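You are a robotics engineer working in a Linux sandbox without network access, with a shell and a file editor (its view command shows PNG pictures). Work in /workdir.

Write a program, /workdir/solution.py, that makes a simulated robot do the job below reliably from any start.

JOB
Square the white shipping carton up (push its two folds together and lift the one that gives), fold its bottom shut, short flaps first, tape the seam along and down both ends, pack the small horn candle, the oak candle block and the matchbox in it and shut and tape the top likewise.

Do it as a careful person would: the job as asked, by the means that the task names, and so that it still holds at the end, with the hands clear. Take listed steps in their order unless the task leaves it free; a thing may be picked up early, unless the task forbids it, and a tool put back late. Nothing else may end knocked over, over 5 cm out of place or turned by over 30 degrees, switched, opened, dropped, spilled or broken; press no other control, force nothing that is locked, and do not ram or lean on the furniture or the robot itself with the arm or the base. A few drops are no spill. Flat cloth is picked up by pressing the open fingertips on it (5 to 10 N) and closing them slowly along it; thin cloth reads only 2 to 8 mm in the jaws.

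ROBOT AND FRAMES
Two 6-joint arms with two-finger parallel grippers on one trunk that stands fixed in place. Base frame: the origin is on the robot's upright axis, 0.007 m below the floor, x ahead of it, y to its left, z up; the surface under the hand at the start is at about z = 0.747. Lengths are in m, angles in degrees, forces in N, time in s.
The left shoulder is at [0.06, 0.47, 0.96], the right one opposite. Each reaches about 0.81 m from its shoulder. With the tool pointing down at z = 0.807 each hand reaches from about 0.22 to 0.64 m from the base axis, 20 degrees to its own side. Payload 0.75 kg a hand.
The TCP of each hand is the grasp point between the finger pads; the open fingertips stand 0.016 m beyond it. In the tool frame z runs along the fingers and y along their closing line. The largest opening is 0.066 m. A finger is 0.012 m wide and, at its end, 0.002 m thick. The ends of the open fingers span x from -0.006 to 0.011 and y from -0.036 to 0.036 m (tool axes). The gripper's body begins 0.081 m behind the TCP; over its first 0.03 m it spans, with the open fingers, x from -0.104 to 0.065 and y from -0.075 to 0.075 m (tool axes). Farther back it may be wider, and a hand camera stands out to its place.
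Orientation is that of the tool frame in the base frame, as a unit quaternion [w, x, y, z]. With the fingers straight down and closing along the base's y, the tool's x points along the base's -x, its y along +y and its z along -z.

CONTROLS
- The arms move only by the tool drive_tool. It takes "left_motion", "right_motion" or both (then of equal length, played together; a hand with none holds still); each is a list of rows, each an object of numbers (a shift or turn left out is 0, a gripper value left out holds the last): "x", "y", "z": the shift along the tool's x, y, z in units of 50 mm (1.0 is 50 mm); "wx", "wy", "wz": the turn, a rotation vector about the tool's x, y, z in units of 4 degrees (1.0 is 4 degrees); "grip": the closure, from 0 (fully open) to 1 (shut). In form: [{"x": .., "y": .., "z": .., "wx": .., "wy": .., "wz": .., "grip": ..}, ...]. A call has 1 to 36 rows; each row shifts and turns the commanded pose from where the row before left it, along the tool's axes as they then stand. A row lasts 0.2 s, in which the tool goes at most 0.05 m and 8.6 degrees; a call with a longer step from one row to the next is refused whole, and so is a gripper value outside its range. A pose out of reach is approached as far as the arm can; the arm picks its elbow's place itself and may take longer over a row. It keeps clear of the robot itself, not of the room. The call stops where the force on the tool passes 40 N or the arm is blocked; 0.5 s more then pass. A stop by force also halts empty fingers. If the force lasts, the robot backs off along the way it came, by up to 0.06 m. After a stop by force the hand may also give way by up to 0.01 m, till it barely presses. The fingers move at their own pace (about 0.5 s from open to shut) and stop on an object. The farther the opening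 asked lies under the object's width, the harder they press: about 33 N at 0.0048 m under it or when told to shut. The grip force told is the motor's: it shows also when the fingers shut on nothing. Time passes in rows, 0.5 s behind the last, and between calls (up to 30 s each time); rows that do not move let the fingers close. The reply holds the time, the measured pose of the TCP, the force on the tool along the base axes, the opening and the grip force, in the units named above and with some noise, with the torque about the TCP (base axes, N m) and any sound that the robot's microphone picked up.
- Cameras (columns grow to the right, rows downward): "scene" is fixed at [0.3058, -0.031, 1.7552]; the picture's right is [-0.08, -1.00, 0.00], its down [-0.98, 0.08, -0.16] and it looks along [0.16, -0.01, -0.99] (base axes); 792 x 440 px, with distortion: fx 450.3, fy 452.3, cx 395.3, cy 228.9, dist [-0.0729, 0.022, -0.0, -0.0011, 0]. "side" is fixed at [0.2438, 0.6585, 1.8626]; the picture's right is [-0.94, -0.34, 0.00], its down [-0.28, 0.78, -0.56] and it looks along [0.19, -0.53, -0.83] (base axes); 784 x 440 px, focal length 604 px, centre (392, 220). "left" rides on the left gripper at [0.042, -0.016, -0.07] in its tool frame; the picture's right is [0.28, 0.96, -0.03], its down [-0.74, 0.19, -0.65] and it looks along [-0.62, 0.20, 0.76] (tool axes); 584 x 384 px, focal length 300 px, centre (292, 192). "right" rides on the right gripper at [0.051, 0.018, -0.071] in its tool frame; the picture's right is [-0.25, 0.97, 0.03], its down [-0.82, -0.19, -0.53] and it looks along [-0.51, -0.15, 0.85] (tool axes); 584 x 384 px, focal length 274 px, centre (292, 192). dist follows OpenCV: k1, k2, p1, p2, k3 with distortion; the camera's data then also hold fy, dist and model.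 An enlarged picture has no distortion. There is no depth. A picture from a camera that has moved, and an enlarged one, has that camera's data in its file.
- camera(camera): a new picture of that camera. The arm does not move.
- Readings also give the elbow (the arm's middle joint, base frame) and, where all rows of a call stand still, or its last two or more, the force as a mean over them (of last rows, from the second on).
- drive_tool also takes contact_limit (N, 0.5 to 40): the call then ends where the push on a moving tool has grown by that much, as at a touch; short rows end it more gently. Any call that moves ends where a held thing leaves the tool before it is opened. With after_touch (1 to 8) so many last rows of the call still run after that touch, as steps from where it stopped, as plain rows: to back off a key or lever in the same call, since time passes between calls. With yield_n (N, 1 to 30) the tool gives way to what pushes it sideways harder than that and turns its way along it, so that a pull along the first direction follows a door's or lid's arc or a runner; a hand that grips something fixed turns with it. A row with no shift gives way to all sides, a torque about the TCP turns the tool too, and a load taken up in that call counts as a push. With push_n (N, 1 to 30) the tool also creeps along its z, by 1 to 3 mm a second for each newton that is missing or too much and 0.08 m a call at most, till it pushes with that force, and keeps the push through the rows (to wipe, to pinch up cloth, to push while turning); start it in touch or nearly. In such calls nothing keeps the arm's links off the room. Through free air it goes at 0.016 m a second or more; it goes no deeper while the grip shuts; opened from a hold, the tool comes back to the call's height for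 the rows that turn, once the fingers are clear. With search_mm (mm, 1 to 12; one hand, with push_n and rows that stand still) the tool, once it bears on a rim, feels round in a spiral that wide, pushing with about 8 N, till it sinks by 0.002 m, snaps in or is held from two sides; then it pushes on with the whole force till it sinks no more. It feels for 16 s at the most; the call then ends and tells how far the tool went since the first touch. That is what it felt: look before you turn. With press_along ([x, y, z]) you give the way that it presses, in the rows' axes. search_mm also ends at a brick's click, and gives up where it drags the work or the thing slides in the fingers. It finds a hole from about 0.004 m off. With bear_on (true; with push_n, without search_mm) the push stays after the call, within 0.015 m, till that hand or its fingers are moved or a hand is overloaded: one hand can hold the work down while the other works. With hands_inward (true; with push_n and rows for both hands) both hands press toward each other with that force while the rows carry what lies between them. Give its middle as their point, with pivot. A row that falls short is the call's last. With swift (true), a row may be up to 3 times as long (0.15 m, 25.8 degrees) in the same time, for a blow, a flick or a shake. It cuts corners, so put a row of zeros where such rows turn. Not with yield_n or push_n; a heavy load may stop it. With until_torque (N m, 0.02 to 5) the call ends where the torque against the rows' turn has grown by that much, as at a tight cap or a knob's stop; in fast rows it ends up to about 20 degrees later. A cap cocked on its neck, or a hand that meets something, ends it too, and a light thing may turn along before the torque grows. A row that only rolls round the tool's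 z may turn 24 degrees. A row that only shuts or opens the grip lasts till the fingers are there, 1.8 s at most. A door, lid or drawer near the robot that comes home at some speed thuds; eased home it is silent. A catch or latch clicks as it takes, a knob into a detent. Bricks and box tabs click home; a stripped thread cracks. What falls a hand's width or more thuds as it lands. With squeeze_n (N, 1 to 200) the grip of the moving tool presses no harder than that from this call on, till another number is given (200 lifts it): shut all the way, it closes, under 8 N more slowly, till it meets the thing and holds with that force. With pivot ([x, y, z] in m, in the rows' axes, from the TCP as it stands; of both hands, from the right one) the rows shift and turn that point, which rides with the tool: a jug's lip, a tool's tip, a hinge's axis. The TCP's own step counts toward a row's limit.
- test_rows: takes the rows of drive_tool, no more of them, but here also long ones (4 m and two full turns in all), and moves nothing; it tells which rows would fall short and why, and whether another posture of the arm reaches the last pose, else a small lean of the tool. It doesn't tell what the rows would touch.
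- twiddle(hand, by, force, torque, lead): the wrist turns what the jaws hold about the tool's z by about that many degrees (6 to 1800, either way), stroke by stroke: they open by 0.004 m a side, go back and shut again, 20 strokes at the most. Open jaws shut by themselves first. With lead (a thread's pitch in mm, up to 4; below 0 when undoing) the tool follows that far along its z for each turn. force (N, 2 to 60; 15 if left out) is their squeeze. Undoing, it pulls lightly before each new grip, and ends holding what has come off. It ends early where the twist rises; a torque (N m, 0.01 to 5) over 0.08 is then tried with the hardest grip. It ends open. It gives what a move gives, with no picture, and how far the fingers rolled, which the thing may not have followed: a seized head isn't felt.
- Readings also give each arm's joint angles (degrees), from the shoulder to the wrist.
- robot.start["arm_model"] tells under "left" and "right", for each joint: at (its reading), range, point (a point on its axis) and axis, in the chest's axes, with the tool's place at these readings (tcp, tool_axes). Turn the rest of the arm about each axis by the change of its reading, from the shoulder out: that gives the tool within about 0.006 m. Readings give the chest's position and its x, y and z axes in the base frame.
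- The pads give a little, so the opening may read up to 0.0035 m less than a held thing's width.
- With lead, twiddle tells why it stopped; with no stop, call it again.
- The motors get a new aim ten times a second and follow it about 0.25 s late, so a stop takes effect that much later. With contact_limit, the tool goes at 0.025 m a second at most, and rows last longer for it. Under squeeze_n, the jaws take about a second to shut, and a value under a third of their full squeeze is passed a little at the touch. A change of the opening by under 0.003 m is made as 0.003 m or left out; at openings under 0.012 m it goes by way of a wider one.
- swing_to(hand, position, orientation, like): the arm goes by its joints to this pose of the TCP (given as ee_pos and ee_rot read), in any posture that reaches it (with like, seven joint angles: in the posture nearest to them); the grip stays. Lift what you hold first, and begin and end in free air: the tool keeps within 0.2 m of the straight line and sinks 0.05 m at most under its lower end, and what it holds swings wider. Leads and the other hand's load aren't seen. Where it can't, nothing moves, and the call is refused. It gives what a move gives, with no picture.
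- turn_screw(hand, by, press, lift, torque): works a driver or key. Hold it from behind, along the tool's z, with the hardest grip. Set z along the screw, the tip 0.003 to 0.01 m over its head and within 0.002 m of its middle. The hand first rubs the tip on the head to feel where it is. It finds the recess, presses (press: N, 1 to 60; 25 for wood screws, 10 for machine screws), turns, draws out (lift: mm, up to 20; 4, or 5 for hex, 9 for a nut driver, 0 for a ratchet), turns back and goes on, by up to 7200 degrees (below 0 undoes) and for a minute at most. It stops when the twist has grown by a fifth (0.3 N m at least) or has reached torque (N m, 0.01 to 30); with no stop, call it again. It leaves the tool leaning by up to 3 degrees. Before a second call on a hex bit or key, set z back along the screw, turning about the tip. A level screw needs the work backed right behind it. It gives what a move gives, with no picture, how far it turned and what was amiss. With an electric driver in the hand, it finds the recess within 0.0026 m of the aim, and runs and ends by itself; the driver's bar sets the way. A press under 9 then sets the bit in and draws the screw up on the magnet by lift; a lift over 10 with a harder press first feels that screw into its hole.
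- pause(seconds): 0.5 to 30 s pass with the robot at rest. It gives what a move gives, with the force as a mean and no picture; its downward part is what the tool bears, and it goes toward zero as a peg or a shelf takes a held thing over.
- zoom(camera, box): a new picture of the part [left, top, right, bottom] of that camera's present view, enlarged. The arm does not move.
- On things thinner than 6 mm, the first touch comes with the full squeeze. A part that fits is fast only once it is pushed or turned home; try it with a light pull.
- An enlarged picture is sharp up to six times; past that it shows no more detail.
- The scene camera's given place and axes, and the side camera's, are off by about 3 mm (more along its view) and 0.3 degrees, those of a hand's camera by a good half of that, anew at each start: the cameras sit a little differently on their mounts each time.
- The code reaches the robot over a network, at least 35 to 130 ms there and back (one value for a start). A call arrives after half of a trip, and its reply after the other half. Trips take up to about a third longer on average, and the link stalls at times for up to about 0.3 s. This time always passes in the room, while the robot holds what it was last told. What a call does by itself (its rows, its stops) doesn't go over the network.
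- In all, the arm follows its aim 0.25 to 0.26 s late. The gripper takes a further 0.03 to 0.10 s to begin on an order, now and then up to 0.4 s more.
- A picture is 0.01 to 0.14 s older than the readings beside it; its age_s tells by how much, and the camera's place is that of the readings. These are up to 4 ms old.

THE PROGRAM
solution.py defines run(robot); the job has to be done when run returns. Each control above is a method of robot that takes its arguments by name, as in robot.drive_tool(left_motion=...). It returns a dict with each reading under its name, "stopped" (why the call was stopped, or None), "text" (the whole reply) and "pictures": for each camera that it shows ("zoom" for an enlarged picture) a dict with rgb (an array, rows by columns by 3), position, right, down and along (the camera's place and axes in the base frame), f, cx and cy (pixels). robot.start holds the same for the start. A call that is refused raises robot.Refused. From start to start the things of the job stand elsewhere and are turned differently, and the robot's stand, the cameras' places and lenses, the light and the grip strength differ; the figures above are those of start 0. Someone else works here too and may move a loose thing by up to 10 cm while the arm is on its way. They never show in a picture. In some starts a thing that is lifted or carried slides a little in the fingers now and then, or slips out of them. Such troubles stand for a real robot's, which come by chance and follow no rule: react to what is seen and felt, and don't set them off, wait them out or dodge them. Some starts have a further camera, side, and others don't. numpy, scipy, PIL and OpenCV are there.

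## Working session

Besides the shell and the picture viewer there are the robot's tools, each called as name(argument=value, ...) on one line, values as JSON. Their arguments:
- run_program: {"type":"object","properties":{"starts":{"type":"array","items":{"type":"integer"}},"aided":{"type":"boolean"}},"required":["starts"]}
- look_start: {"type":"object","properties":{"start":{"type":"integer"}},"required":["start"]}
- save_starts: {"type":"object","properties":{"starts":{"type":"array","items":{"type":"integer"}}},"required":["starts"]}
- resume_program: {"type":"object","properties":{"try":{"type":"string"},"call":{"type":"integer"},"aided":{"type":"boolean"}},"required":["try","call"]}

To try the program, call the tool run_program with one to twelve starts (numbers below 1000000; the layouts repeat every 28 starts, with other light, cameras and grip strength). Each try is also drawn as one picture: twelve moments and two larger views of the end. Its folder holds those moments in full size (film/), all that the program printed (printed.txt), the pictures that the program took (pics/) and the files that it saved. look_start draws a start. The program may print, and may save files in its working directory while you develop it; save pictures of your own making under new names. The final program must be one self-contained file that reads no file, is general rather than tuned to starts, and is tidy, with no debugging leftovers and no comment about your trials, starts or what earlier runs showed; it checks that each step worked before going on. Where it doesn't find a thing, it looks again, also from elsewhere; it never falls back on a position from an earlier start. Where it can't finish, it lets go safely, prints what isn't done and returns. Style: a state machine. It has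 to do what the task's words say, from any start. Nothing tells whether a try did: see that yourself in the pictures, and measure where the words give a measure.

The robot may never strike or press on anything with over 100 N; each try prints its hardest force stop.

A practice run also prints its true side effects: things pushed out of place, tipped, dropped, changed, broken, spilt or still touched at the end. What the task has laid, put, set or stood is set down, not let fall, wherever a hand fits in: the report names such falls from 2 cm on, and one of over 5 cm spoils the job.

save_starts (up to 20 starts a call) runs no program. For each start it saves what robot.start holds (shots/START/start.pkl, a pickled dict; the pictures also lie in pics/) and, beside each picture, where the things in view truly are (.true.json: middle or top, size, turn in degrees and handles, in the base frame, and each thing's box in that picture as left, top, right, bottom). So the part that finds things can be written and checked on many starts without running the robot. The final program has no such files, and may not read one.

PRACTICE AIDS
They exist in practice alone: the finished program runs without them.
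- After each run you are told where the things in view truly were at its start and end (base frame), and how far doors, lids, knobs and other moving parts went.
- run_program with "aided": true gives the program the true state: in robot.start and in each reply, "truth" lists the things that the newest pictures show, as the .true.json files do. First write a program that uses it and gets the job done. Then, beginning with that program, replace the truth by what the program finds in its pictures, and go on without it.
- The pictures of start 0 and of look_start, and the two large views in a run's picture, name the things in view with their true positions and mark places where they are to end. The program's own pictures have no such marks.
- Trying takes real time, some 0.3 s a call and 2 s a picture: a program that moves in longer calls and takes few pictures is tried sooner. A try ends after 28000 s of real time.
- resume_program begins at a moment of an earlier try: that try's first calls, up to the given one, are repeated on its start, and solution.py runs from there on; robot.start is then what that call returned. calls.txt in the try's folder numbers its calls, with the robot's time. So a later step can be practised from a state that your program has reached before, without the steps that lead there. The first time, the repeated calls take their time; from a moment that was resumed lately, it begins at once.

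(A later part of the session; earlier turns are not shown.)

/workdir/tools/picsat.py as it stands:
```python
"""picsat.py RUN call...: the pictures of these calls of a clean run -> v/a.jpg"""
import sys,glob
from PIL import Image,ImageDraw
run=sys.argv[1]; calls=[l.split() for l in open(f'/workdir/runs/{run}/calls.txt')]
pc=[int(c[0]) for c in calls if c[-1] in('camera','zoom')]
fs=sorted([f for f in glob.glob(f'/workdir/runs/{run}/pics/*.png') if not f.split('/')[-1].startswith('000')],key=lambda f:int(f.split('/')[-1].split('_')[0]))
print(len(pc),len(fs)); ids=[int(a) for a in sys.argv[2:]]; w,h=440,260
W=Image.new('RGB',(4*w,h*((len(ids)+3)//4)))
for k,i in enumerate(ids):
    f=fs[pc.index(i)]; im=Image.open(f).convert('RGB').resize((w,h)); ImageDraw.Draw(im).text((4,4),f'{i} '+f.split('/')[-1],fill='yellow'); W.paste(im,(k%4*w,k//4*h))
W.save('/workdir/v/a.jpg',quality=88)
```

```bash
cd /workdir && sed -n 1556,1904p solution.py; sed -n 2300,2342p solution.py; sed -n 2426,2464p solution.py
```

```text
    def glance(self, *arms):
        """Makes sure from where the hands are that the carton still stands where it was."""
        views = self.hand_views(*arms) + self.room_views(self.carton.centre)
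        found = fit_carton(views, self.carton, 0.008, 0.3)
        if found.support > 0.35 and np.abs(found.shape.corners() - self.carton.corners()).max() < 0.007:
            self.carton = fit_carton(views + self.sighting, found.shape, 0.002, 0.3).shape
        else:
            self.see_carton()


# ---------------------------------------------------------------- handling

PAD = vec(0.004, 0, 0)             # where the fingers pinch a flap
HEEL = vec(0.011, 0, 0.016)        # the corner of a leaning fingertip that touches down
TOE = vec(-0.003, 0, 0.016)        # and the one that leads
DRAGGING_OPTIONS = [(30, 20, 38, 45), (0, 20, -20, 40)]   # the hand's lean, and its turn from the line to its shoulder


class Hands(Watch):
    """Chooses among ways of doing a thing, and takes and puts down loose things."""

    def __init__(self, robot):
        super().__init__(robot)
        self.option, self.failures = None, Counter()   # the options in use, and how often each has failed
        self.homes, self.strays = {}, set()            # by their kinds: where things belong, and which have to go back

    def merit(self, runs, but=None):
        """How many degrees of the joints, or millimetres of room, runs of way points have to spare."""
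        plans = {arm: arm.plan(run) for arm, run in runs.items()}
        worst = min(easy for easy, _ in plans.values())
        if worst < -20:
            return worst
        balls = [[arm.balls(q, way.opening) for q, way in zip(plans[arm][1], run)] for arm, run in runs.items()]
        gaps = [ball_gap(a, b) - 0.005 for a, b in zip(*balls)] if len(balls) == 2 else []
        swept = np.vstack([b[7:] for path in balls for b in path])
        ideal = [arm.ideal_hand(q) for arm in runs for q in plans[arm][1]]
        gaps += [box_gap(np.vstack([swept] + ideal), [PLATFORM]) - 0.003, ball_gap(swept, self.clutter(but))]
        if but:
            gaps.append(box_gap(swept, self.carton.boxes))
        return min(worst, 1000 * min(gaps))

    def headroom(self, way):
        """How far a hand at this way point stays from what lies on the table."""
        balls = hand_balls(way.opening)
        return ball_gap(np.c_[way.p + balls[:, :3] @ way.R.T, balls[:, 3]], self.clutter())

    def choose(self, build, options, but=None):
        """The merit of the first options with which build() gives easy runs, or else of the best, and the options."""
        tried = []
        for option in itertools.product(*options):
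            tried.append((min(self.merit(build(*option), but), 5) - 4 * self.failures[option], option))
            if tried[-1][0] > 4:
                break
        return max(tried, key=lambda t: t[0])

    def easiest(self, build, *options):
        return build(*self.choose(build, options)[1])

    def approach(self, build, *options, kind=None):
        """Brings the hands to where the runs of build() begin and looks again from there; gives the runs."""
        for patience in (2, 1, 0, 0):
            merit, option = self.choose(build, options, kind)
            if merit < (-8 if kind in GOODS else -25):
                raise Trouble('the work is out of reach')
            self.option, runs = option, build(*option)
            self.reach(runs)

            def in_place(index):
                if not kind:
                    self.glance(*runs)
                elif not self.see_thing(kind, *runs) and patience:
                    self.find(kind, self.things[kind].centre)
                return self.arrived(build(*option), index)

            if in_place(0):
                if not kind:
                    return build(*option)
                self.hover(build(*option))
                if in_place(1):
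                    return {arm: run[1:2] + run[1:] for arm, run in build(*option).items()}
        raise Trouble('the work does not stay in its place')

    def arrived(self, runs, index):
        return all(norm(run[index].p - arm.way.p) < 0.02 and angle_between(run[index].R, arm.way.R) < 12
                   for arm, run in runs.items())

    def hover(self, runs):
        """Goes exactly to the second way points of the runs."""
        self.move(part(runs, 0, 2))
        self.settle(*runs)

    def descend(self, runs, speed=0.06):
        self.hover(runs)
        self.move(part(runs, 2), speed)

    def feel(self, runs):
        """Presses on as the first way points say; gives the runs, shifted to where the hands met the surface."""
        self.move(part(runs, 0, 1), 0.03)
        felt = {}
        for arm, run in runs.items():
            p, R, _, force, at, _ = run[0]
            off = unit(force) * np.clip(unit(force) @ (arm.point(at) - p - R @ at), -0.015, 0.015)
            felt[arm] = [way._replace(p=way.p + off) for way in run]
        return felt

    def grasp_run(self, arm, thing, *option):
        way = thing.grasp(*option)
        return {arm: [backed(way, *thing.standoff), backed(way, 0.04), way, backed(way, 0, Z * 0.085)]}

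    def pick(self, arm, kind, *options):
        runs = self.approach(lambda *option: self.grasp_run(arm, self.things[kind], *option), *options, kind=kind)
        self.descend(part(runs, 0, 3))
        self.jaws(0, arm, squeeze_n=kind.squeeze)
        thing = self.things[kind]
        if kind not in self.strays and norm(self.homes.setdefault(kind, thing).box.centre - thing.box.centre) > 0.03:
            self.homes[kind] = thing
        askew = wrap(bearing(arm.way.R[:, 1]) - bearing(thing.R[:, 1]) - kind.turns[0], 90)
        arm.grip, arm.busy = thing.nudged(vec(0, 0, 0, askew, 0)).gripped(*arm.way[:2]), True
        self.check_grip(arm)
        self.move({arm: arm.shifted(Z * 0.085)}, 0.06)
        self.check_grip(arm)

    def holds(self, arm):
        return arm.grip is not None and abs(arm.width - arm.grip.width) < 0.011

    def check_grip(self, arm):
        if not self.holds(arm):
            raise Trouble('the %s is not in the jaws' % arm.grip.name)

    def release(self, arm):
        arm.grip, arm.busy = None, False
        self.jaws(min(OPEN, arm.width + 0.016), arm, squeeze_n=200)

    def laying_run(self, arm, thing):
        way = placed(thing.centre, thing.R @ arm.grip.R.T, at=arm.grip.centre)
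        return {arm: [backed(way, 0, Z * 0.085), way]}

    def put(self, arm, thing):
        """Lays what the arm holds down in the pose of `thing`."""
        runs = self.laying_run(arm, thing)
        self.reach(runs)
        self.check_grip(arm)
        self.move(runs, 0.06)
        self.things[type(thing)] = thing
        self.strays.discard(type(thing))
        self.release(arm)
        self.move({arm: [backed(arm.way, 0.03), backed(arm.way, 0.03, Z * 0.06)]})

    def put_back(self, arm):
        home = self.homes[type(arm.grip)]
        poses = [home.nudged(vec(0, 0, 0, turned, 0)) for turned in (0, 5, -5, 10, -10)]
        self.put(arm, *self.choose(lambda pose: self.laying_run(arm, pose), [poses], type(home))[1])

    def dragging_run(self, arm, track, turned, opening, lean, aside):
        """The fingertips press on a thing and slide it over the table, along a track of points."""
        toward = bearing(track[0] - arm.shoulder) + aside * arm.sign
        slid = [placed(point, leaning(heading(toward + by), lean), opening, -Z * 6, HEEL)
                for point, by in zip(track, np.linspace(0, turned, len(track)))]
        return {arm: [backed(slid[0], 0, Z * 0.085), backed(slid[0], 0, Z * 0.025), *slid,
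                      backed(slid[-1], 0), backed(slid[-1], 0, Z * 0.085)]}

    def drag(self, build, *options, kind=None):
        runs = self.approach(build, *options, kind=kind)
        self.move(part(runs, 0, 2), 0.06)
        self.move(self.feel(part(runs, 2)), 0.035)

    def withdraw(self, arm):
        """Takes a hand a little way off the work, along its fingers if it can."""
        def run(back, up, lean):
            way = backed(arm.way, back, Z * up)
            return {arm: [swung(way, way.p, cross(way.p - arm.shoulder, Z), lean)]}

        if self.slack(arm, arm.q).min() < -0.005:
            backs, ups = ([0], [0.05]) if arm.grip else ([0.045, 0.02, 0], [0.025, 0.05])
            self.move(self.easiest(run, backs, ups, (0, 8, 16)), 0.06)

    def let_go(self):
        """Sets down what the hands hold and takes them off the work."""
        for arm in self.arms:
            self.anchor(arm)
        pinching = [arm for arm in self.arms if arm.grip is None and arm.squeeze > 8 and 0.001 < arm.width < 0.007]
        if pinching:
            with suppress(Trouble):
                self.move({arm: arm.shifted(-Z * 0.09) for arm in pinching}, 0.025, contact_limit=7)
        for arm in sorted(self.arms, key=self.holds, reverse=True):
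            if not self.holds(arm):
                if arm.grip:
                    self.lost[type(arm.grip)] = level(arm.point()) + Z * self.table
                with suppress(Trouble):
                    self.release(arm)
            with suppress(Trouble):
                self.withdraw(arm)
        for arm in self.arms:
            if self.holds(arm):
                self.put_back(arm)


# ---------------------------------------------------------------- the job

# Where the carton is worked on (x, y and yaws, the best first): with its ends, or its sides, toward the hands.
UPRIGHT = [(x, y, yaw) for yaw in (-85, -70, -55) for y in (-0.085, -0.1) for x in (0.375, 0.39, 0.405)]
CROSSWISE = [(x, y, -90) for y in (-0.045, -0.03, -0.06) for x in (0.385, 0.37, 0.4, 0.415)]
LENGTHWISE = [(x, y, -25) for y in (-0.04, -0.06) for x in (0.42, 0.44)]
ASLANT = [(x, y, -40) for x in (0.405, 0.415, 0.425) for y in (-0.085, -0.07, -0.1)]
ASIDE = [(x, -0.145, -38) for x in (0.405, 0.42)]
AJAR = 53   # folded long flaps spring back to this angle
OPENING_OPTIONS = [(0, -0.015, 0.015)]   # how far from the middle of the folds
STANDING_OPTIONS = [(25, 30, 35, 40), (0, 12, -12, -24)]   # how steeply and how far askew the hand comes
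# Where each thing goes in the carton (to the right, away from the robot), and how the hand rolls to get there.
BERTHS = {Horn: (-0.008, -0.04, -20), Block: (-0.015, 0.036, 20), Matchbox: (0.06, 0.038, 20)}
PACKING_LEANS = 25, 33, 20   # the hand's leans with which they can be put there, the best first
# How often a state may be entered at one stage of the job.
ATTEMPTS = {'clear': 14, 'align': 8, 'open_up': 8, 'flare': 7, 'pack': 7, 'tape': 6, 'recover': 9}
USUAL_ATTEMPTS = 4


class Job(Hands):
    """The states. Each does one step, looks whether it worked, and gives the next state."""

    def __init__(self, robot):
        super().__init__(robot)
        self.packed, self.taped, self.cleared = [], [], False
        self.attempts = Counter()

    def attempt(self, state):
        """Under this name the attempts at a state are counted."""
        return state.__name__, len(self.taped), len(self.packed)

    def tries(self, state):
        return self.attempts[self.attempt(state)]

    def judge(self):
        """The state that the carton, as it was last seen, calls for."""
        carton = self.carton
        if len(self.things) + len(self.packed) <= len(GOODS):
            return self.take_stock
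        if not self.cleared:
            return self.clear
        if abs(carton.R[2, 2]) < 0.9:
            return self.align if carton.corner < 15 or self.standing_merit(carton) < -3 else self.stand_up
        if carton.upper in self.taped:
            return self.turn_over if carton.upper == BOTTOM else self.tidy
        if not self.taped and abs(carton.corner - 90) > 6:
            return self.square
        if self.taped and len(self.packed) < len(GOODS):
            return self.flare
        if self.upper_folds(LONG).min() > 40:
            return self.tape
        return self.fold_long if self.upper_folds(SHORT).min() > 80 else self.fold_short

    def recover(self):
        """After a mishap, frees the hands and looks how things stand."""
        self.failures[self.option] += 1
        self.option = None
        self.let_go()
        if self.ground:
            self.review()
        self.strays |= {Gun} & set(self.lost)
        for kind in list(self.lost):
            self.find(kind, self.lost[kind])
            del self.lost[kind]
        return self.judge()

    def review(self):
        """Looks at the carton; if it was being taped, also whether it stays shut and the tape is whole."""
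        if not self.carton.shut or self.carton.upper in self.taped:
            return self.see_carton()
        self.see_carton(self.carton, self.carton.folded(LONG, AJAR))
        if self.carton.shut and self.see_tape(0.051 if self.tries(self.tape) < 3 else 0.035):
            self.taped.append(self.carton.upper)

    # -- making room

    def take_stock(self):
        """Looks round for the carton, the tape gun and the goods."""
        for arm in self.arms:
            self.anchor(arm)
        self.look_round()
        for kind in (Gun,) + GOODS[::-1]:
            self.find(kind)
        self.ground.add(self.things.values())
        return self.clear

    def handiness(self, thing, leans=PACKING_LEANS[:1]):
        """The merit with which the left hand can take a thing squarely."""
        return self.choose(partial(self.grasp_run, self.left, thing), (thing.turns, leans), type(thing))[0]

    def clear(self):
        """Moves the goods that lie in the way, or awkwardly, to a plain place in front of the left arm."""
        for kind in GOODS:
            thing = self.things[kind]
            if (self.handiness(thing) < 2 or (thing.balls[:, 1] - thing.balls[:, 3]).min() < 0.16
                    or box_gap(thing.balls, self.carton.boxes) < 0.07):
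                self.park(kind)
                return self.clear
        self.cleared = True
        return self.align

    def park(self, kind):
        """One move toward that: the left hand takes it there, the right hands it over, or it is drawn nearer."""
        thing = self.things[kind]
        askews = sorted({0, *kind.play, *-vec(*kind.play)}, key=abs)
        turns = [turned + half + askew for askew in askews for half in (0, 180) for turned in kind.turns]
        options = turns, (25, 10, 40, 54), (0, 8, -8, 14, -14)

        def takers(pose):
            return (arm for arm in self.arms if self.choose(partial(self.grasp_run, arm, pose), options, kind)[0] > 0)

        for arm in takers(thing):
            self.pick(arm, kind, *options)
            return self.put(arm, self.parking_place(arm, kind))
        for other in GOODS[:GOODS.index(kind)]:
            if other in self.things and norm(self.things[other].centre - thing.centre) < 0.2:
                return self.park(other)

        def build(arm, *stance):
            centre, _, half = self.things[kind].box
            track = centre + Z * half[2] + np.linspace(ZERO, step, 3)
            return self.dragging_run(arm, track, turned, thing.width - 0.012, *stance)

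        for turned, length, toward in itertools.product((0, 30, -30), (0.07, 0.1, 0.13), range(75, 300, 15)):
            step = heading(toward) * length
            poses = [thing.nudged(vec(*step, turned, 0) * t) for t in (0.3, 0.7, 1)]
            swept = np.vstack([pose.balls for pose in poses])
            if (min(ball_gap(swept, self.clutter(kind)), box_gap(swept, self.carton.boxes)) > 0
                    and self.choose(build, [self.arms] + DRAGGING_OPTIONS, kind)[0] > -3
                    and all(any(takers(pose)) for pose in poses[1:])):
                self.drag(build, self.arms, *DRAGGING_OPTIONS, kind=kind)
                return self.find(kind, poses[2].centre)
        raise Trouble('the %s is out of reach' % kind.name)

    def parking_place(self, arm, kind):
        if arm is self.left:
            region = self.ground.plain & (PLAN[..., 0] > 0.4) & (PLAN[..., 1] > 0.25)
            best, leans = vec(0.47, 0.55, 0), [25]
        else:
            region = self.ground.room > 0.05
            best, leans = vec(0.42, 0, 0), [25, 40]
        spots = PLAN[::7, ::7][region[::7, ::7]]
        apart = cdist(spots, level(self.clutter(kind)[:, :3])).min(axis=1)
        spots = spots[np.argsort(np.linalg.norm(spots - best, axis=1) - 10 * np.minimum(apart, 0.11))]
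        yaws = 0, 25, -25, 50, -50, 180, 155, 205, 90, 65, 115, 270, 245, 295
        for spot, yaw in itertools.product(spots[:150], yaws):
            thing = kind(spot + Z * (self.table + 0.002), turn(Z, yaw), arm.grip.size)
            if self.merit(self.laying_run(arm, thing), kind) > 3 and self.handiness(thing, leans) > 4:
                return thing
        raise Trouble('there is no free place for the %s' % kind.name)

    def align(self):
        return self.judge()

    # -- packing

    def packing_run(self, kind):
        grip = self.left.grip
        along, across, roll = BERTHS[kind]
        u = self.carton.lengthwise(-Y)
        lean = np.degrees(np.arccos(-grip.R[2, 2]))
        floor = level(self.carton.centre) + Z * (self.table + 0.008)
        berth = placed(floor + u * along + cross(Z, u) * across + Z * abs(sin(roll)) * grip.width / 2,
                       turn(u, roll) @ leaning(u, lean), at=grip.centre)
        aside = -u * (along + 0.03)
        steps = (Z * 0.19 + aside, Z * 0.08 + aside * 0.2, Z * 0.035, ZERO,
                 turn(u, roll) @ Z * 0.04 - u * 0.006, Z * 0.19 + aside)
        return {self.left: [backed(berth, 0, step) for step in steps]}

    def pack(self):
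        """Sets the next of the goods down on the floor of the carton."""
        arm = self.left
        for kind in GOODS:
            if kind in self.packed:
                continue
            if self.handiness(self.things[kind], PACKING_LEANS) < -3:
                self.park(kind)
                return self.pack
            self.pick(arm, kind, kind.turns, PACKING_LEANS)
            self.see_carton()
            runs = self.packing_run(kind)
            self.reach(runs)
            self.descend(part(runs, 0, 4), 0.05)
            self.check_grip(arm)
            self.release(arm)
            self.packed.append(kind)
            del self.things[kind]
            self.move(part(runs, 4), 0.08)
            return self.pack
        self.see_carton()
        return self.fold_short

    # -- taping

    def take_gun(self):
        return self.judge()

    def tidy(self):
        """Puts the gun back if it has slipped from the hand."""
        if Gun in self.strays and np.abs(self.things[Gun].balls - self.homes[Gun].balls).max() > 0.03:
            self.take_gun()
            self.put_back(self.right)
        return self.finish

    def finish(self):
        for arm in self.arms:
            self.retire(arm)
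        print('The carton is packed, shut and taped.')

    def give_up(self):
        """Lets go safely and tells what is not done."""
        with suppress(Trouble, self.robot.Refused):
            self.let_go()
        for arm in self.arms:
            with suppress(Trouble, self.robot.Refused):
                self.retire(arm)
        steps = ([('shutting and taping the bottom', BOTTOM in self.taped)]
                 + [('packing the ' + kind.name, kind in self.packed) for kind in GOODS]
                 + [('shutting and taping the top', TOP in self.taped)])
        print('Not done:', ', '.join(step for step, done in steps if not done) or 'tidying up')


def run(robot):
    job = Job(robot)
    state = job.take_stock
    while state:
        job.attempts[job.attempt(state)] += 1
        if job.tries(state) > ATTEMPTS.get(state.__name__, USUAL_ATTEMPTS):
            state = job.give_up
        try:
            state = state()
        except (Trouble, robot.Refused, ValueError) as trouble:
            print('%s: %s' % (state.__name__, trouble))
            state = job.recover
```

```bash
cd /workdir && sed -n 130,235p runs/087_start343/calls.txt | tr '\n' ';' ; ls runs/087_start343/film; cat exp/j1.py
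```

```text
130 175.6 s camera;131 175.7 s zoom;132 175.8 s zoom;133 176.9 s drive_tool;134 177.7 s drive_tool;135 178.5 s drive_tool;136 179.9 s drive_tool;137 181.3 s drive_tool;138 183.5 s drive_tool;139 189.7 s drive_tool;140 192.1 s drive_tool;141 193.1 s drive_tool;142 194.9 s drive_tool;143 199.0 s drive_tool;144 200.1 s pause;145 200.2 s camera;146 200.3 s zoom;147 200.4 s zoom;148 201.8 s drive_tool;149 202.8 s pause;150 202.9 s camera;151 203.0 s zoom;152 203.1 s zoom;153 204.2 s drive_tool;154 205.1 s drive_tool;155 206.4 s drive_tool;156 208.0 s drive_tool;157 210.2 s drive_tool;158 213.2 s drive_tool;159 214.0 s swing_to;160 214.8 s swing_to;161 215.6 s swing_to;162 216.4 s swing_to;163 217.4 s drive_tool;164 218.4 s drive_tool;165 220.4 s drive_tool;166 223.6 s drive_tool;167 224.7 s pause;168 224.8 s camera;169 224.9 s camera;170 225.0 s zoom;171 225.1 s zoom;172 228.2 s drive_tool;173 231.3 s drive_tool;174 232.4 s pause;175 232.4 s camera;176 232.5 s camera;177 232.6 s zoom;178 232.7 s zoom;179 237.5 s drive_tool;180 238.6 s pause;181 238.7 s camera;182 240.3 s drive_tool;183 241.4 s pause;184 241.5 s camera;185 246.9 s drive_tool;186 247.9 s pause;187 248.0 s camera;188 249.4 s drive_tool;189 250.5 s pause;190 250.6 s camera;191 253.1 s drive_tool;192 254.2 s pause;193 254.3 s camera;194 261.6 s swing_to;195 262.4 s swing_to;196 263.4 s drive_tool;197 264.4 s drive_tool;198 267.4 s drive_tool;199 270.6 s drive_tool;200 271.7 s pause;201 271.8 s camera;202 271.9 s camera;203 272.0 s zoom;204 272.1 s zoom;205 275.1 s drive_tool;206 278.1 s drive_tool;207 279.2 s pause;208 279.3 s camera;209 279.4 s camera;210 279.5 s zoom;211 279.6 s zoom;212 284.6 s drive_tool;213 285.7 s pause;214 285.7 s camera;215 287.5 s drive_tool;216 288.5 s pause;217 288.6 s camera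;218 294.1 s drive_tool;219 295.2 s pause;220 295.3 s camera;221 296.7 s drive_tool;222 297.8 s pause;223 297.9 s camera;224 300.3 s drive_tool;225 301.4 s pause;226 301.5 s camera;227 308.8 s swing_to;228 309.6 s swing_to;229 310.6 s drive_tool;230 311.6 s drive_tool;231 314.6 s drive_tool;232 317.8 s drive_tool;233 318.9 s pause;234 319.0 s camera;235 319.1 s camera;00_0s.png
01_25s.png
02_51s.png
03_76s.png
04_115s.png
05_145s.png
06_192s.png
07_240s.png
08_300s.png
09_379s.png
10_500s.png
11_601s.png

AID=set(open('/workdir/exp/aid.txt').read().split())
def mm(v): return (np.asarray(v)*1e3).round().astype(int)
def cdiff(C,T): return f"d{mm(C.centre-T.centre)} r{np.degrees(log_rot(C.R@T.R.T)).round().astype(int)} c{C.corner-T.corner:.0f} f{(C.folds-T.folds)[T.upper].round().astype(int)}"
class Dev(Job):
    off=ZERO; state=''
    def say(s,*a): log(f'{s.robot.n} t{s.robot.clock:.0f}',*a)
    def true(s,guess):
        T=truecarton(s.robot,guess); return T and T.moved(np.eye(3),ZERO,s.off)
    def look_round(s):
        super().look_round(); T=s.true(s.carton)
        if T is None and 'c' in s.robot.truth: m=s.robot.moved; s.robot.moved=-1; T=s.true(s.carton); s.robot.moved=m
        if T: s.off=s.carton.centre-T.centre
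        s.say('flat',cs(s.carton),'off',mm(s.off),'table',round(s.table,4),list(s.stands))
    def recognise(s,views,guesses):
        f=super().recognise(views,guesses); T=s.true(f.shape); dump((s.state,'see',views,guesses,T,f.shape,s.table),'sights.pkl')
        if f.support<.47 or T and (norm(T.centre-f.shape.centre)>.01 or np.abs(T.folds-f.shape.folds)[T.upper].max()>15): s.say('  POOR',s.state,round(f.support,2),T and cdiff(f.shape,T))
        s.say(' see',cs(T or f.shape),f'{f.support:.2f}/{f.count}',cdiff(f.shape,T) if T else '')
        return f._replace(shape=T) if T and 'carton' in AID else f
    all=None
    def hand_views(s,*a):
        s.hv=super().hand_views(*a)
        if s.all is not None: s.all+=s.hv
        return list(s.hv)
    def room_views(s,*a): s.rv=super().room_views(*a); return list(s.rv)
    def glance(s,*arms):
        g=s.carton
        if 'carton' in AID: s.hand_views(*arms); s.room_views(g.centre)
        else: super().glance(*arms)
        T=s.true(s.carton); dump((s.state,'glance',s.hv+s.rv,[g],T,s.carton,s.table),'sights.pkl')
        if T and 'carton' in AID: s.carton=T
        if np.abs(g.corners()-s.carton.corners()).max()>.004: s.say(' glance moved',cdiff(s.carton,g),cdiff(s.carton,T) if T else '')
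    def thing_note(s,tag,kind):
        t=s.robot.truth.get(TN[kind]); a=s.things[kind]
        if t and norm(a.centre-truething(kind,t).centre-s.off)<.006 and tag!='refind': return
        s.say(' ',tag,kind.__name__,mm(a.centre),round(bearing(a.R[:,0])),tdiff(a,truething(kind,t),s.off) if t else '')
    def see_thing(s,kind,arm):
        g=s.things[kind]; ok=super().see_thing(kind,arm); dump((kind,s.hv+s.rv,g,s.things[kind],s.robot.truth.get(TN[kind]),s.off),'things.pkl')
        if s.robot.truth: s.thing_note('close',kind)
        if not ok: s.say('  unseen',kind.__name__)
        return ok
    def see_tape(s,d):
        s.all=[]; ok=super().see_tape(d); dump((s.sighting+s.all,s.carton),'tapes.pkl'); s.all=None; s.say(' TAPED' if ok else ' NOT TAPED'); return ok
    def find(s,kind,near=None):
        super().find(kind,near)
        if s.robot.truth or near is not None: s.thing_note('find' if near is None else 'refind',kind)
    def choose(s,build,options,but=None):
        r=super().choose(build,options,but)
        import sys
        if sys._getframe(1).f_code.co_name=='approach' and r[0]<0: s.say('  tight',round(r[0]),[getattr(o,'name',o) for o in r[1]])
        return r
    def play(s,*a,**k):
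        super().play(*a,**k)
        if 'probe' in AID and s.state=='tape' and s.left.busy and s.robot.truth:
            s.robot.camera(camera='scene'); t=s.robot.truth.get(TN[Gun]); T=s.true(s.carton); P=getattr(s,'probed',None) or s.carton; s.probed=T or P
            if T and norm(level(T.centre-P.centre))>.002 or s.right.width>.0226: s.say('  probe w',s.right.width,t and s.gunerr(t),T and cdiff(T,s.carton))
        else: s.probed=None
        if 'film_'+s.state in AID or 'lift' in AID and s.state=='open_up' and s.left.point()[2]<s.table+.015<s.right.point()[2]-.005:
            s.room_views(vec(.4,-.04,.85),.25); T=s.true(s.carton); s.say('  film',T and cs(T),T and T.R[:,2].round(2),[(mm(a.point()).tolist(),a.width) for a in s.arms])
    def feel(s,runs):
        f=super().feel(runs); o=[round(1e3*float((f[a][0].p-runs[a][0].p)@unit(runs[a][0].force)),1) for a in runs]
        if max(map(abs,o))>3.5: s.say('  felt',o)
        return f
    def see_gun(s,*a):
        g=s.right.grip; super().see_gun(*a); p,R=s.right.pose()
        t=s.robot.truth.get(TN[Gun]); dump((s.hv+s.rv,g,s.right.grip,(p,R),t,s.off,s.carton),'guns.pkl'); n=s.right.grip
        s.say(' gun seen',mm((n.centre-g.centre)@g.R),'roller',mm((n.at(Gun.roller)-g.at(Gun.roller))@g.R),t and s.gunerr(t))
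    def gunerr(s,t):
        G=s.right.grip.carried(*s.right.pose())
        return [((vec(*p)+s.off-G.centre)@G.R*1e3-l).round().astype(int).tolist() for p,l in((t['centre'],(42,17,29)),(t['handles'][0],(-53,0,29)))]
    def swing(s,arm,q):
        ok=super().swing(arm,q)
        if not ok: s.say('  swing refused')
        return ok
def run(robot):
    rec=Rec(robot); name='take_stock'
    if robot.start.get('clock',0)>0:
        job,name=next((j,n) for f in sorted(glob.glob('/workdir/runs/*_start'+os.getcwd().split('start')[-1]+'/state_*.pkl'),key=lambda f:(abs(float(f.split('_')[-1][:-4])-robot.start['clock']))) for j,n in loadall(f)); job.robot=rec
        job.wait(.5); job.attempts=Counter()
        for a in job.arms: job.anchor(a)
        for k,v in dict(homes={},strays=set(),option=None,failures=Counter(),lost={},cleared=False).items(): job.__dict__.setdefault(k,v)
        for x in AID:
            if x.startswith('x_'):
                try: exec(open(f'/workdir/exp/{x[2:]}.py').read(),dict(globals(),job=job,rec=rec))
                except Exception: log(traceback.format_exc()[-700:])
                return
    else: job=Dev(rec)
    state=getattr(job,name); fails=0
    while state:
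        job.attempts[job.attempt(state)]+=1
        if job.attempts[job.attempt(state)]>ATTEMPTS.get(state.__name__,4): state=job.give_up
        name=job.state=state.__name__
        if 'stop_'+name in AID: break
        job.say(name)
        if name!='take_stock':
            keep=job.survey; job.survey=[v for v in keep[:4]]; dump((job,name),f'state_{rec.n}_{name}_{rec.clock}.pkl'); job.survey=keep
        try: state=state()
        except Trouble as e:
            job.say('TROUBLE',str(e)[:150],[f.name for f in traceback.extract_tb(e.__traceback__)][2:]); fails+=1
            if fails>7 or 'once' in AID: break
            state=job.recover
        except Exception: log(traceback.format_exc()[-700:]); break
    job.say('END')
```

```bash
cd /workdir && grep -H "left the tool" runs/*/printed.txt runs/*/log.txt 2>/dev/null | sed 's/; the commanded pose is now the measured one//; s/the held thing left the tool//' | cut -c1-170; ls runs | wc -l; grep -l "not in the jaws" runs/*/printed.txt runs/*/log.txt | wc -l
```

```text
runs/074_start311/printed.txt:pack: stopped in row 6 (left hand): 
runs/083_start336/printed.txt:clear: stopped in row 6 (left hand): 
runs/087_start343/printed.txt:clear: stopped in row 8 (left hand): 
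runs/087_start343/printed.txt:clear: stopped in row 6 (left hand): 
runs/087_start344/printed.txt:tape: stopped in row 6 (right hand): 
runs/026_start72/log.txt:STOPPED 67.8 stopped in row 13 (right hand): 
runs/044_start12/log.txt:STOPPED 76 112.6 stopped in row 12 (right hand): 
runs/044_start12/log.txt:<run_path>.Trouble: stopped in row 12 (right hand): 
runs/045_start12/log.txt:STOPPED 104 141.9 stopped in row 5 (right hand): 
runs/045_start12/log.txt:<run_path>.Trouble: stopped in row 5 (right hand): 
runs/045_start5/log.txt:STOPPED 161 189.9 stopped in row 4 (right hand): 
runs/045_start5/log.txt:<run_path>.Trouble: stopped in row 4 (right hand): 
runs/051_start121/log.txt:STOPPED 280 500.1 stopped in row 36 (right hand): 
runs/051_start121/log.txt:282 t502 TROUBLE stopped in row 36 (right hand):  ['put_back', 'put', 'reach', 'travel', 'sweep', 'follow', 'play']
runs/051_start121/log.txt:STOPPED 506 856.2 stopped in row 11 (left hand): 
runs/051_start121/log.txt:508 t858 TROUBLE stopped in row 11 (left hand):  ['reach', 'travel', 'sweep', 'follow', 'play']
runs/053_start114/log.txt:STOPPED 87 156.1 stopped in row 8 (left hand): 
runs/053_start114/log.txt:89 t158 TROUBLE stopped in row 8 (left hand):  ['park', 'pick', 'move', 'play', 'play']
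runs/055_start115/log.txt:STOPPED 20 707.4 stopped in row 19 (left hand): 
runs/055_start115/log.txt:22 t709 TROUBLE stopped in row 19 (left hand):  ['move', 'play', 'play']
runs/062_start195/log.txt:STOPPED 165 258.1 stopped in row 7 (left hand): 
runs/062_start195/log.txt:167 t260 TROUBLE stopped in row 7 (left hand):  ['park', 'pick', 'move', 'play', 'play']
runs/066_start218/log.txt:STOPPED 643 1009.0 stopped (right hand): 
runs/066_start222/log.txt:STOPPED 289 507.3 stopped in row 8 (right hand): 
runs/066_start222/log.txt:291 t509 TROUBLE stopped in row 8 (right hand):  ['pick', 'move', 'play', 'play']
runs/066_start229/log.txt:STOPPED 449 758.9 stopped in row 22 (left hand): 
runs/066_start229/log.txt:451 t761 TROUBLE stopped in row 22 (left hand):  ['move', 'play', 'play']
runs/071_start223/log.txt:STOPPED 769 1311.4 stopped in row 23 (right hand): 
runs/071_start223/log.txt:771 t1313 TROUBLE stopped in row 23 (right hand):  ['put_back', 'put', 'reach', 'travel', 'sweep', 'follow', 'play', 'play']
runs/075_start321/log.txt:STOPPED 151 220.4 stopped in row 7 (right hand): 
runs/075_start321/log.txt:153 t222 TROUBLE stopped in row 7 (right hand):  ['park', 'pick', 'move', 'play', 'play']
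runs/075_start321/log.txt:STOPPED 660 1051.6 stopped in row 5 (left hand): 
runs/075_start321/log.txt:662 t1053 TROUBLE stopped in row 5 (left hand):  ['pick', 'move', 'play', 'play']
runs/078_start328/log.txt:STOPPED 723 1138.3 stopped in row 7 (right hand): 
runs/078_start328/log.txt:725 t1140 TROUBLE stopped in row 7 (right hand):  ['take_gun', 'pick', 'move', 'play', 'play']
192
22
```

```bash
cd /workdir && python3 tools/picsat.py 087_start343 91 109 111 112 150 168 170 171 175 181 184 187
```

```text
156 156
```

View /workdir/v/a.jpg

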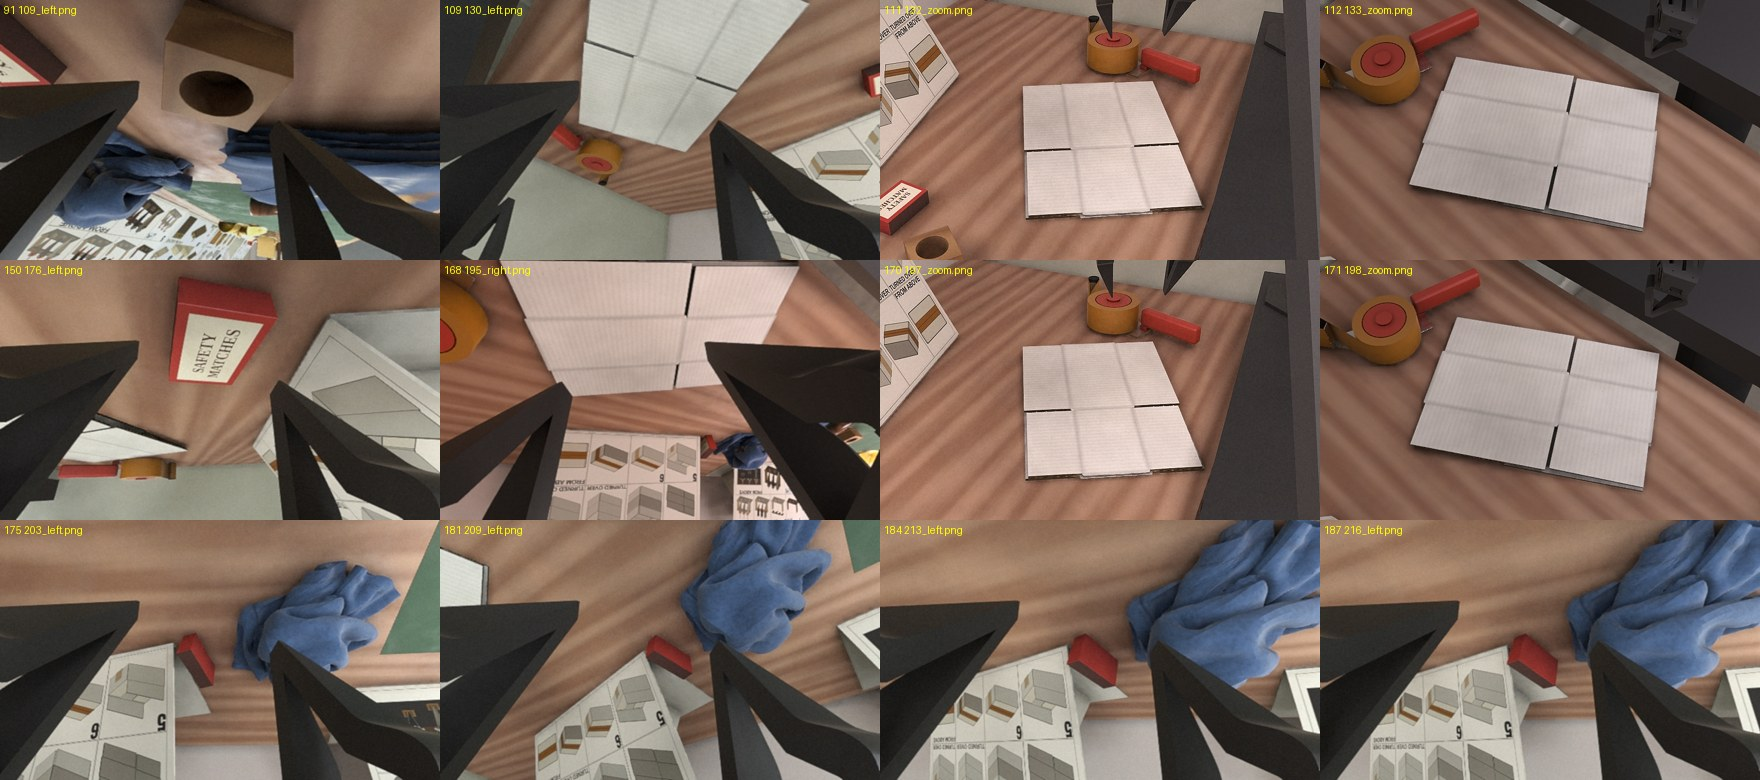

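```bash
cd /workdir && cat tools/tapes2.py; python3 tools/tapes2.py 087
```

```text
"""tapes2.py RUN..: the pictures taken after each taping in a clean run"""
import sys,glob,json,os,cv2,numpy as np
rows=[]; S=170
for r in sorted(sum((glob.glob(f'/workdir/runs/{a}*') for a in sys.argv[1:]),[])):
    P=sorted((int(os.path.basename(f).split('_')[0]),f) for f in glob.glob(r+'/pics/*.png')); row=[]
    for i in range(1,len(P)):
        if P[i][0]-P[i-1][0]>=31:
            G=[f for n,f in P[i:] if n<P[i][0]+16 and 'zoom' not in f]
            G=[G[0]]+([G[1]] if len(G)<3 else [])+G[2:4]; G=G[:2]+[[f for n,f in P[i:] if 'zoom' in f][0]]
            for f in G:
                j=json.load(open(f[:-4]+'.json')); im=cv2.imread(f); d=np.array([.405,-.085,.83 if P[i][0]>.72*P[-1][0] else .9])-j['position']; z=d@j['along']
                c=(j['cx']+j['f']*(d@j['right'])/z,j['cy']+j['f']*(d@j['down'])/z); h=int(min(440,j['f']*.31/z))
                c=(float(np.clip(c[0],0,im.shape[1]-1)),float(np.clip(c[1],0,im.shape[0]-1)))
                t=cv2.resize(cv2.getRectSubPix(im,(h,h),c),(S,S),interpolation=cv2.INTER_AREA); cv2.putText(t,r.split('start')[1]+' '+os.path.basename(f)[:5],(2,11),0,.38,(255,60,0)); row.append(t)
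    rows.append(row)
n=max(map(len,rows)); cv2.imwrite('/workdir/v/a.jpg',np.vstack([np.hstack(r+[np.zeros((S,S,3),np.uint8)]*(n-len(r))) for r in rows]),[1,90])Traceback (most recent call last):
  File "/workdir/tools/tapes2.py", line 14, in <module>
    t=cv2.resize(cv2.getRectSubPix(im,(h,h),c),(S,S),interpolation=cv2.INTER_AREA); cv2.putText(t,r.split('start')[1]+' '+os.path.basename(f)[:5],(2,11),0,.38,(255,60,0)); row.append(t)
                 ~~~~~~~~~~~~~~~~~^^^^^^^^^^^^
cv2.error: OpenCV(4.12.0) /io/opencv/modules/core/src/matrix.cpp:246: error: (-215:Assertion failed) s >= 0 in function 'setSize'
```

View /workdir/v/a.jpg

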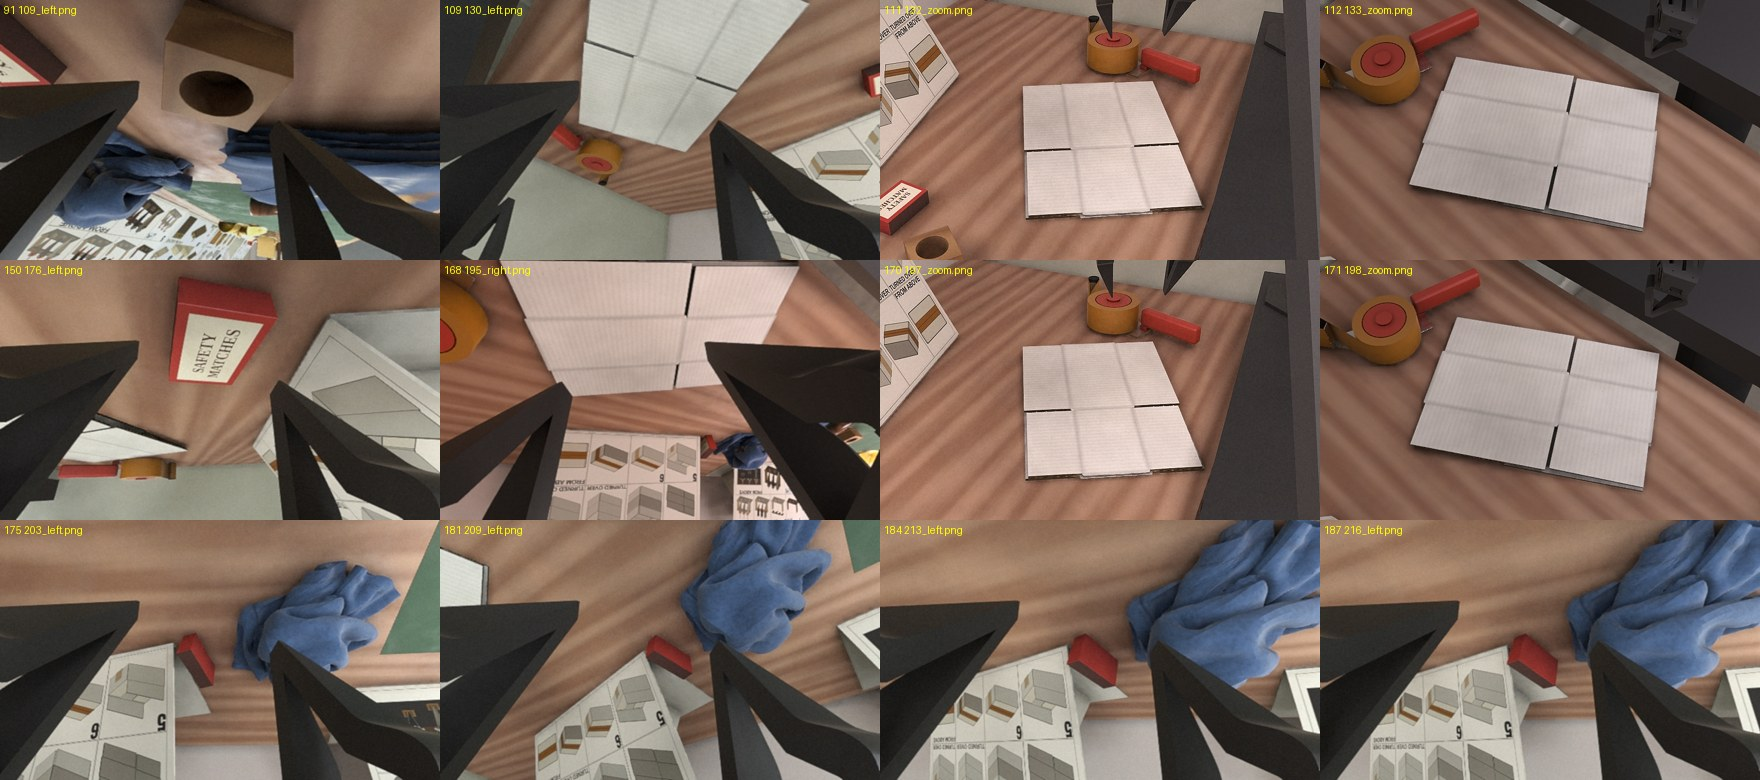

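```bash
cd /workdir && sed -i "s/h=int(min(440,j\['f'\]\*.31\/z))/h=int(min(440,j['f']*.31\/max(z,.05)))/" tools/tapes2.py && python3 tools/tapes2.py 087_start33 087_start342 087_start344 087_start345 087_start346
```

```text
(no output)
```

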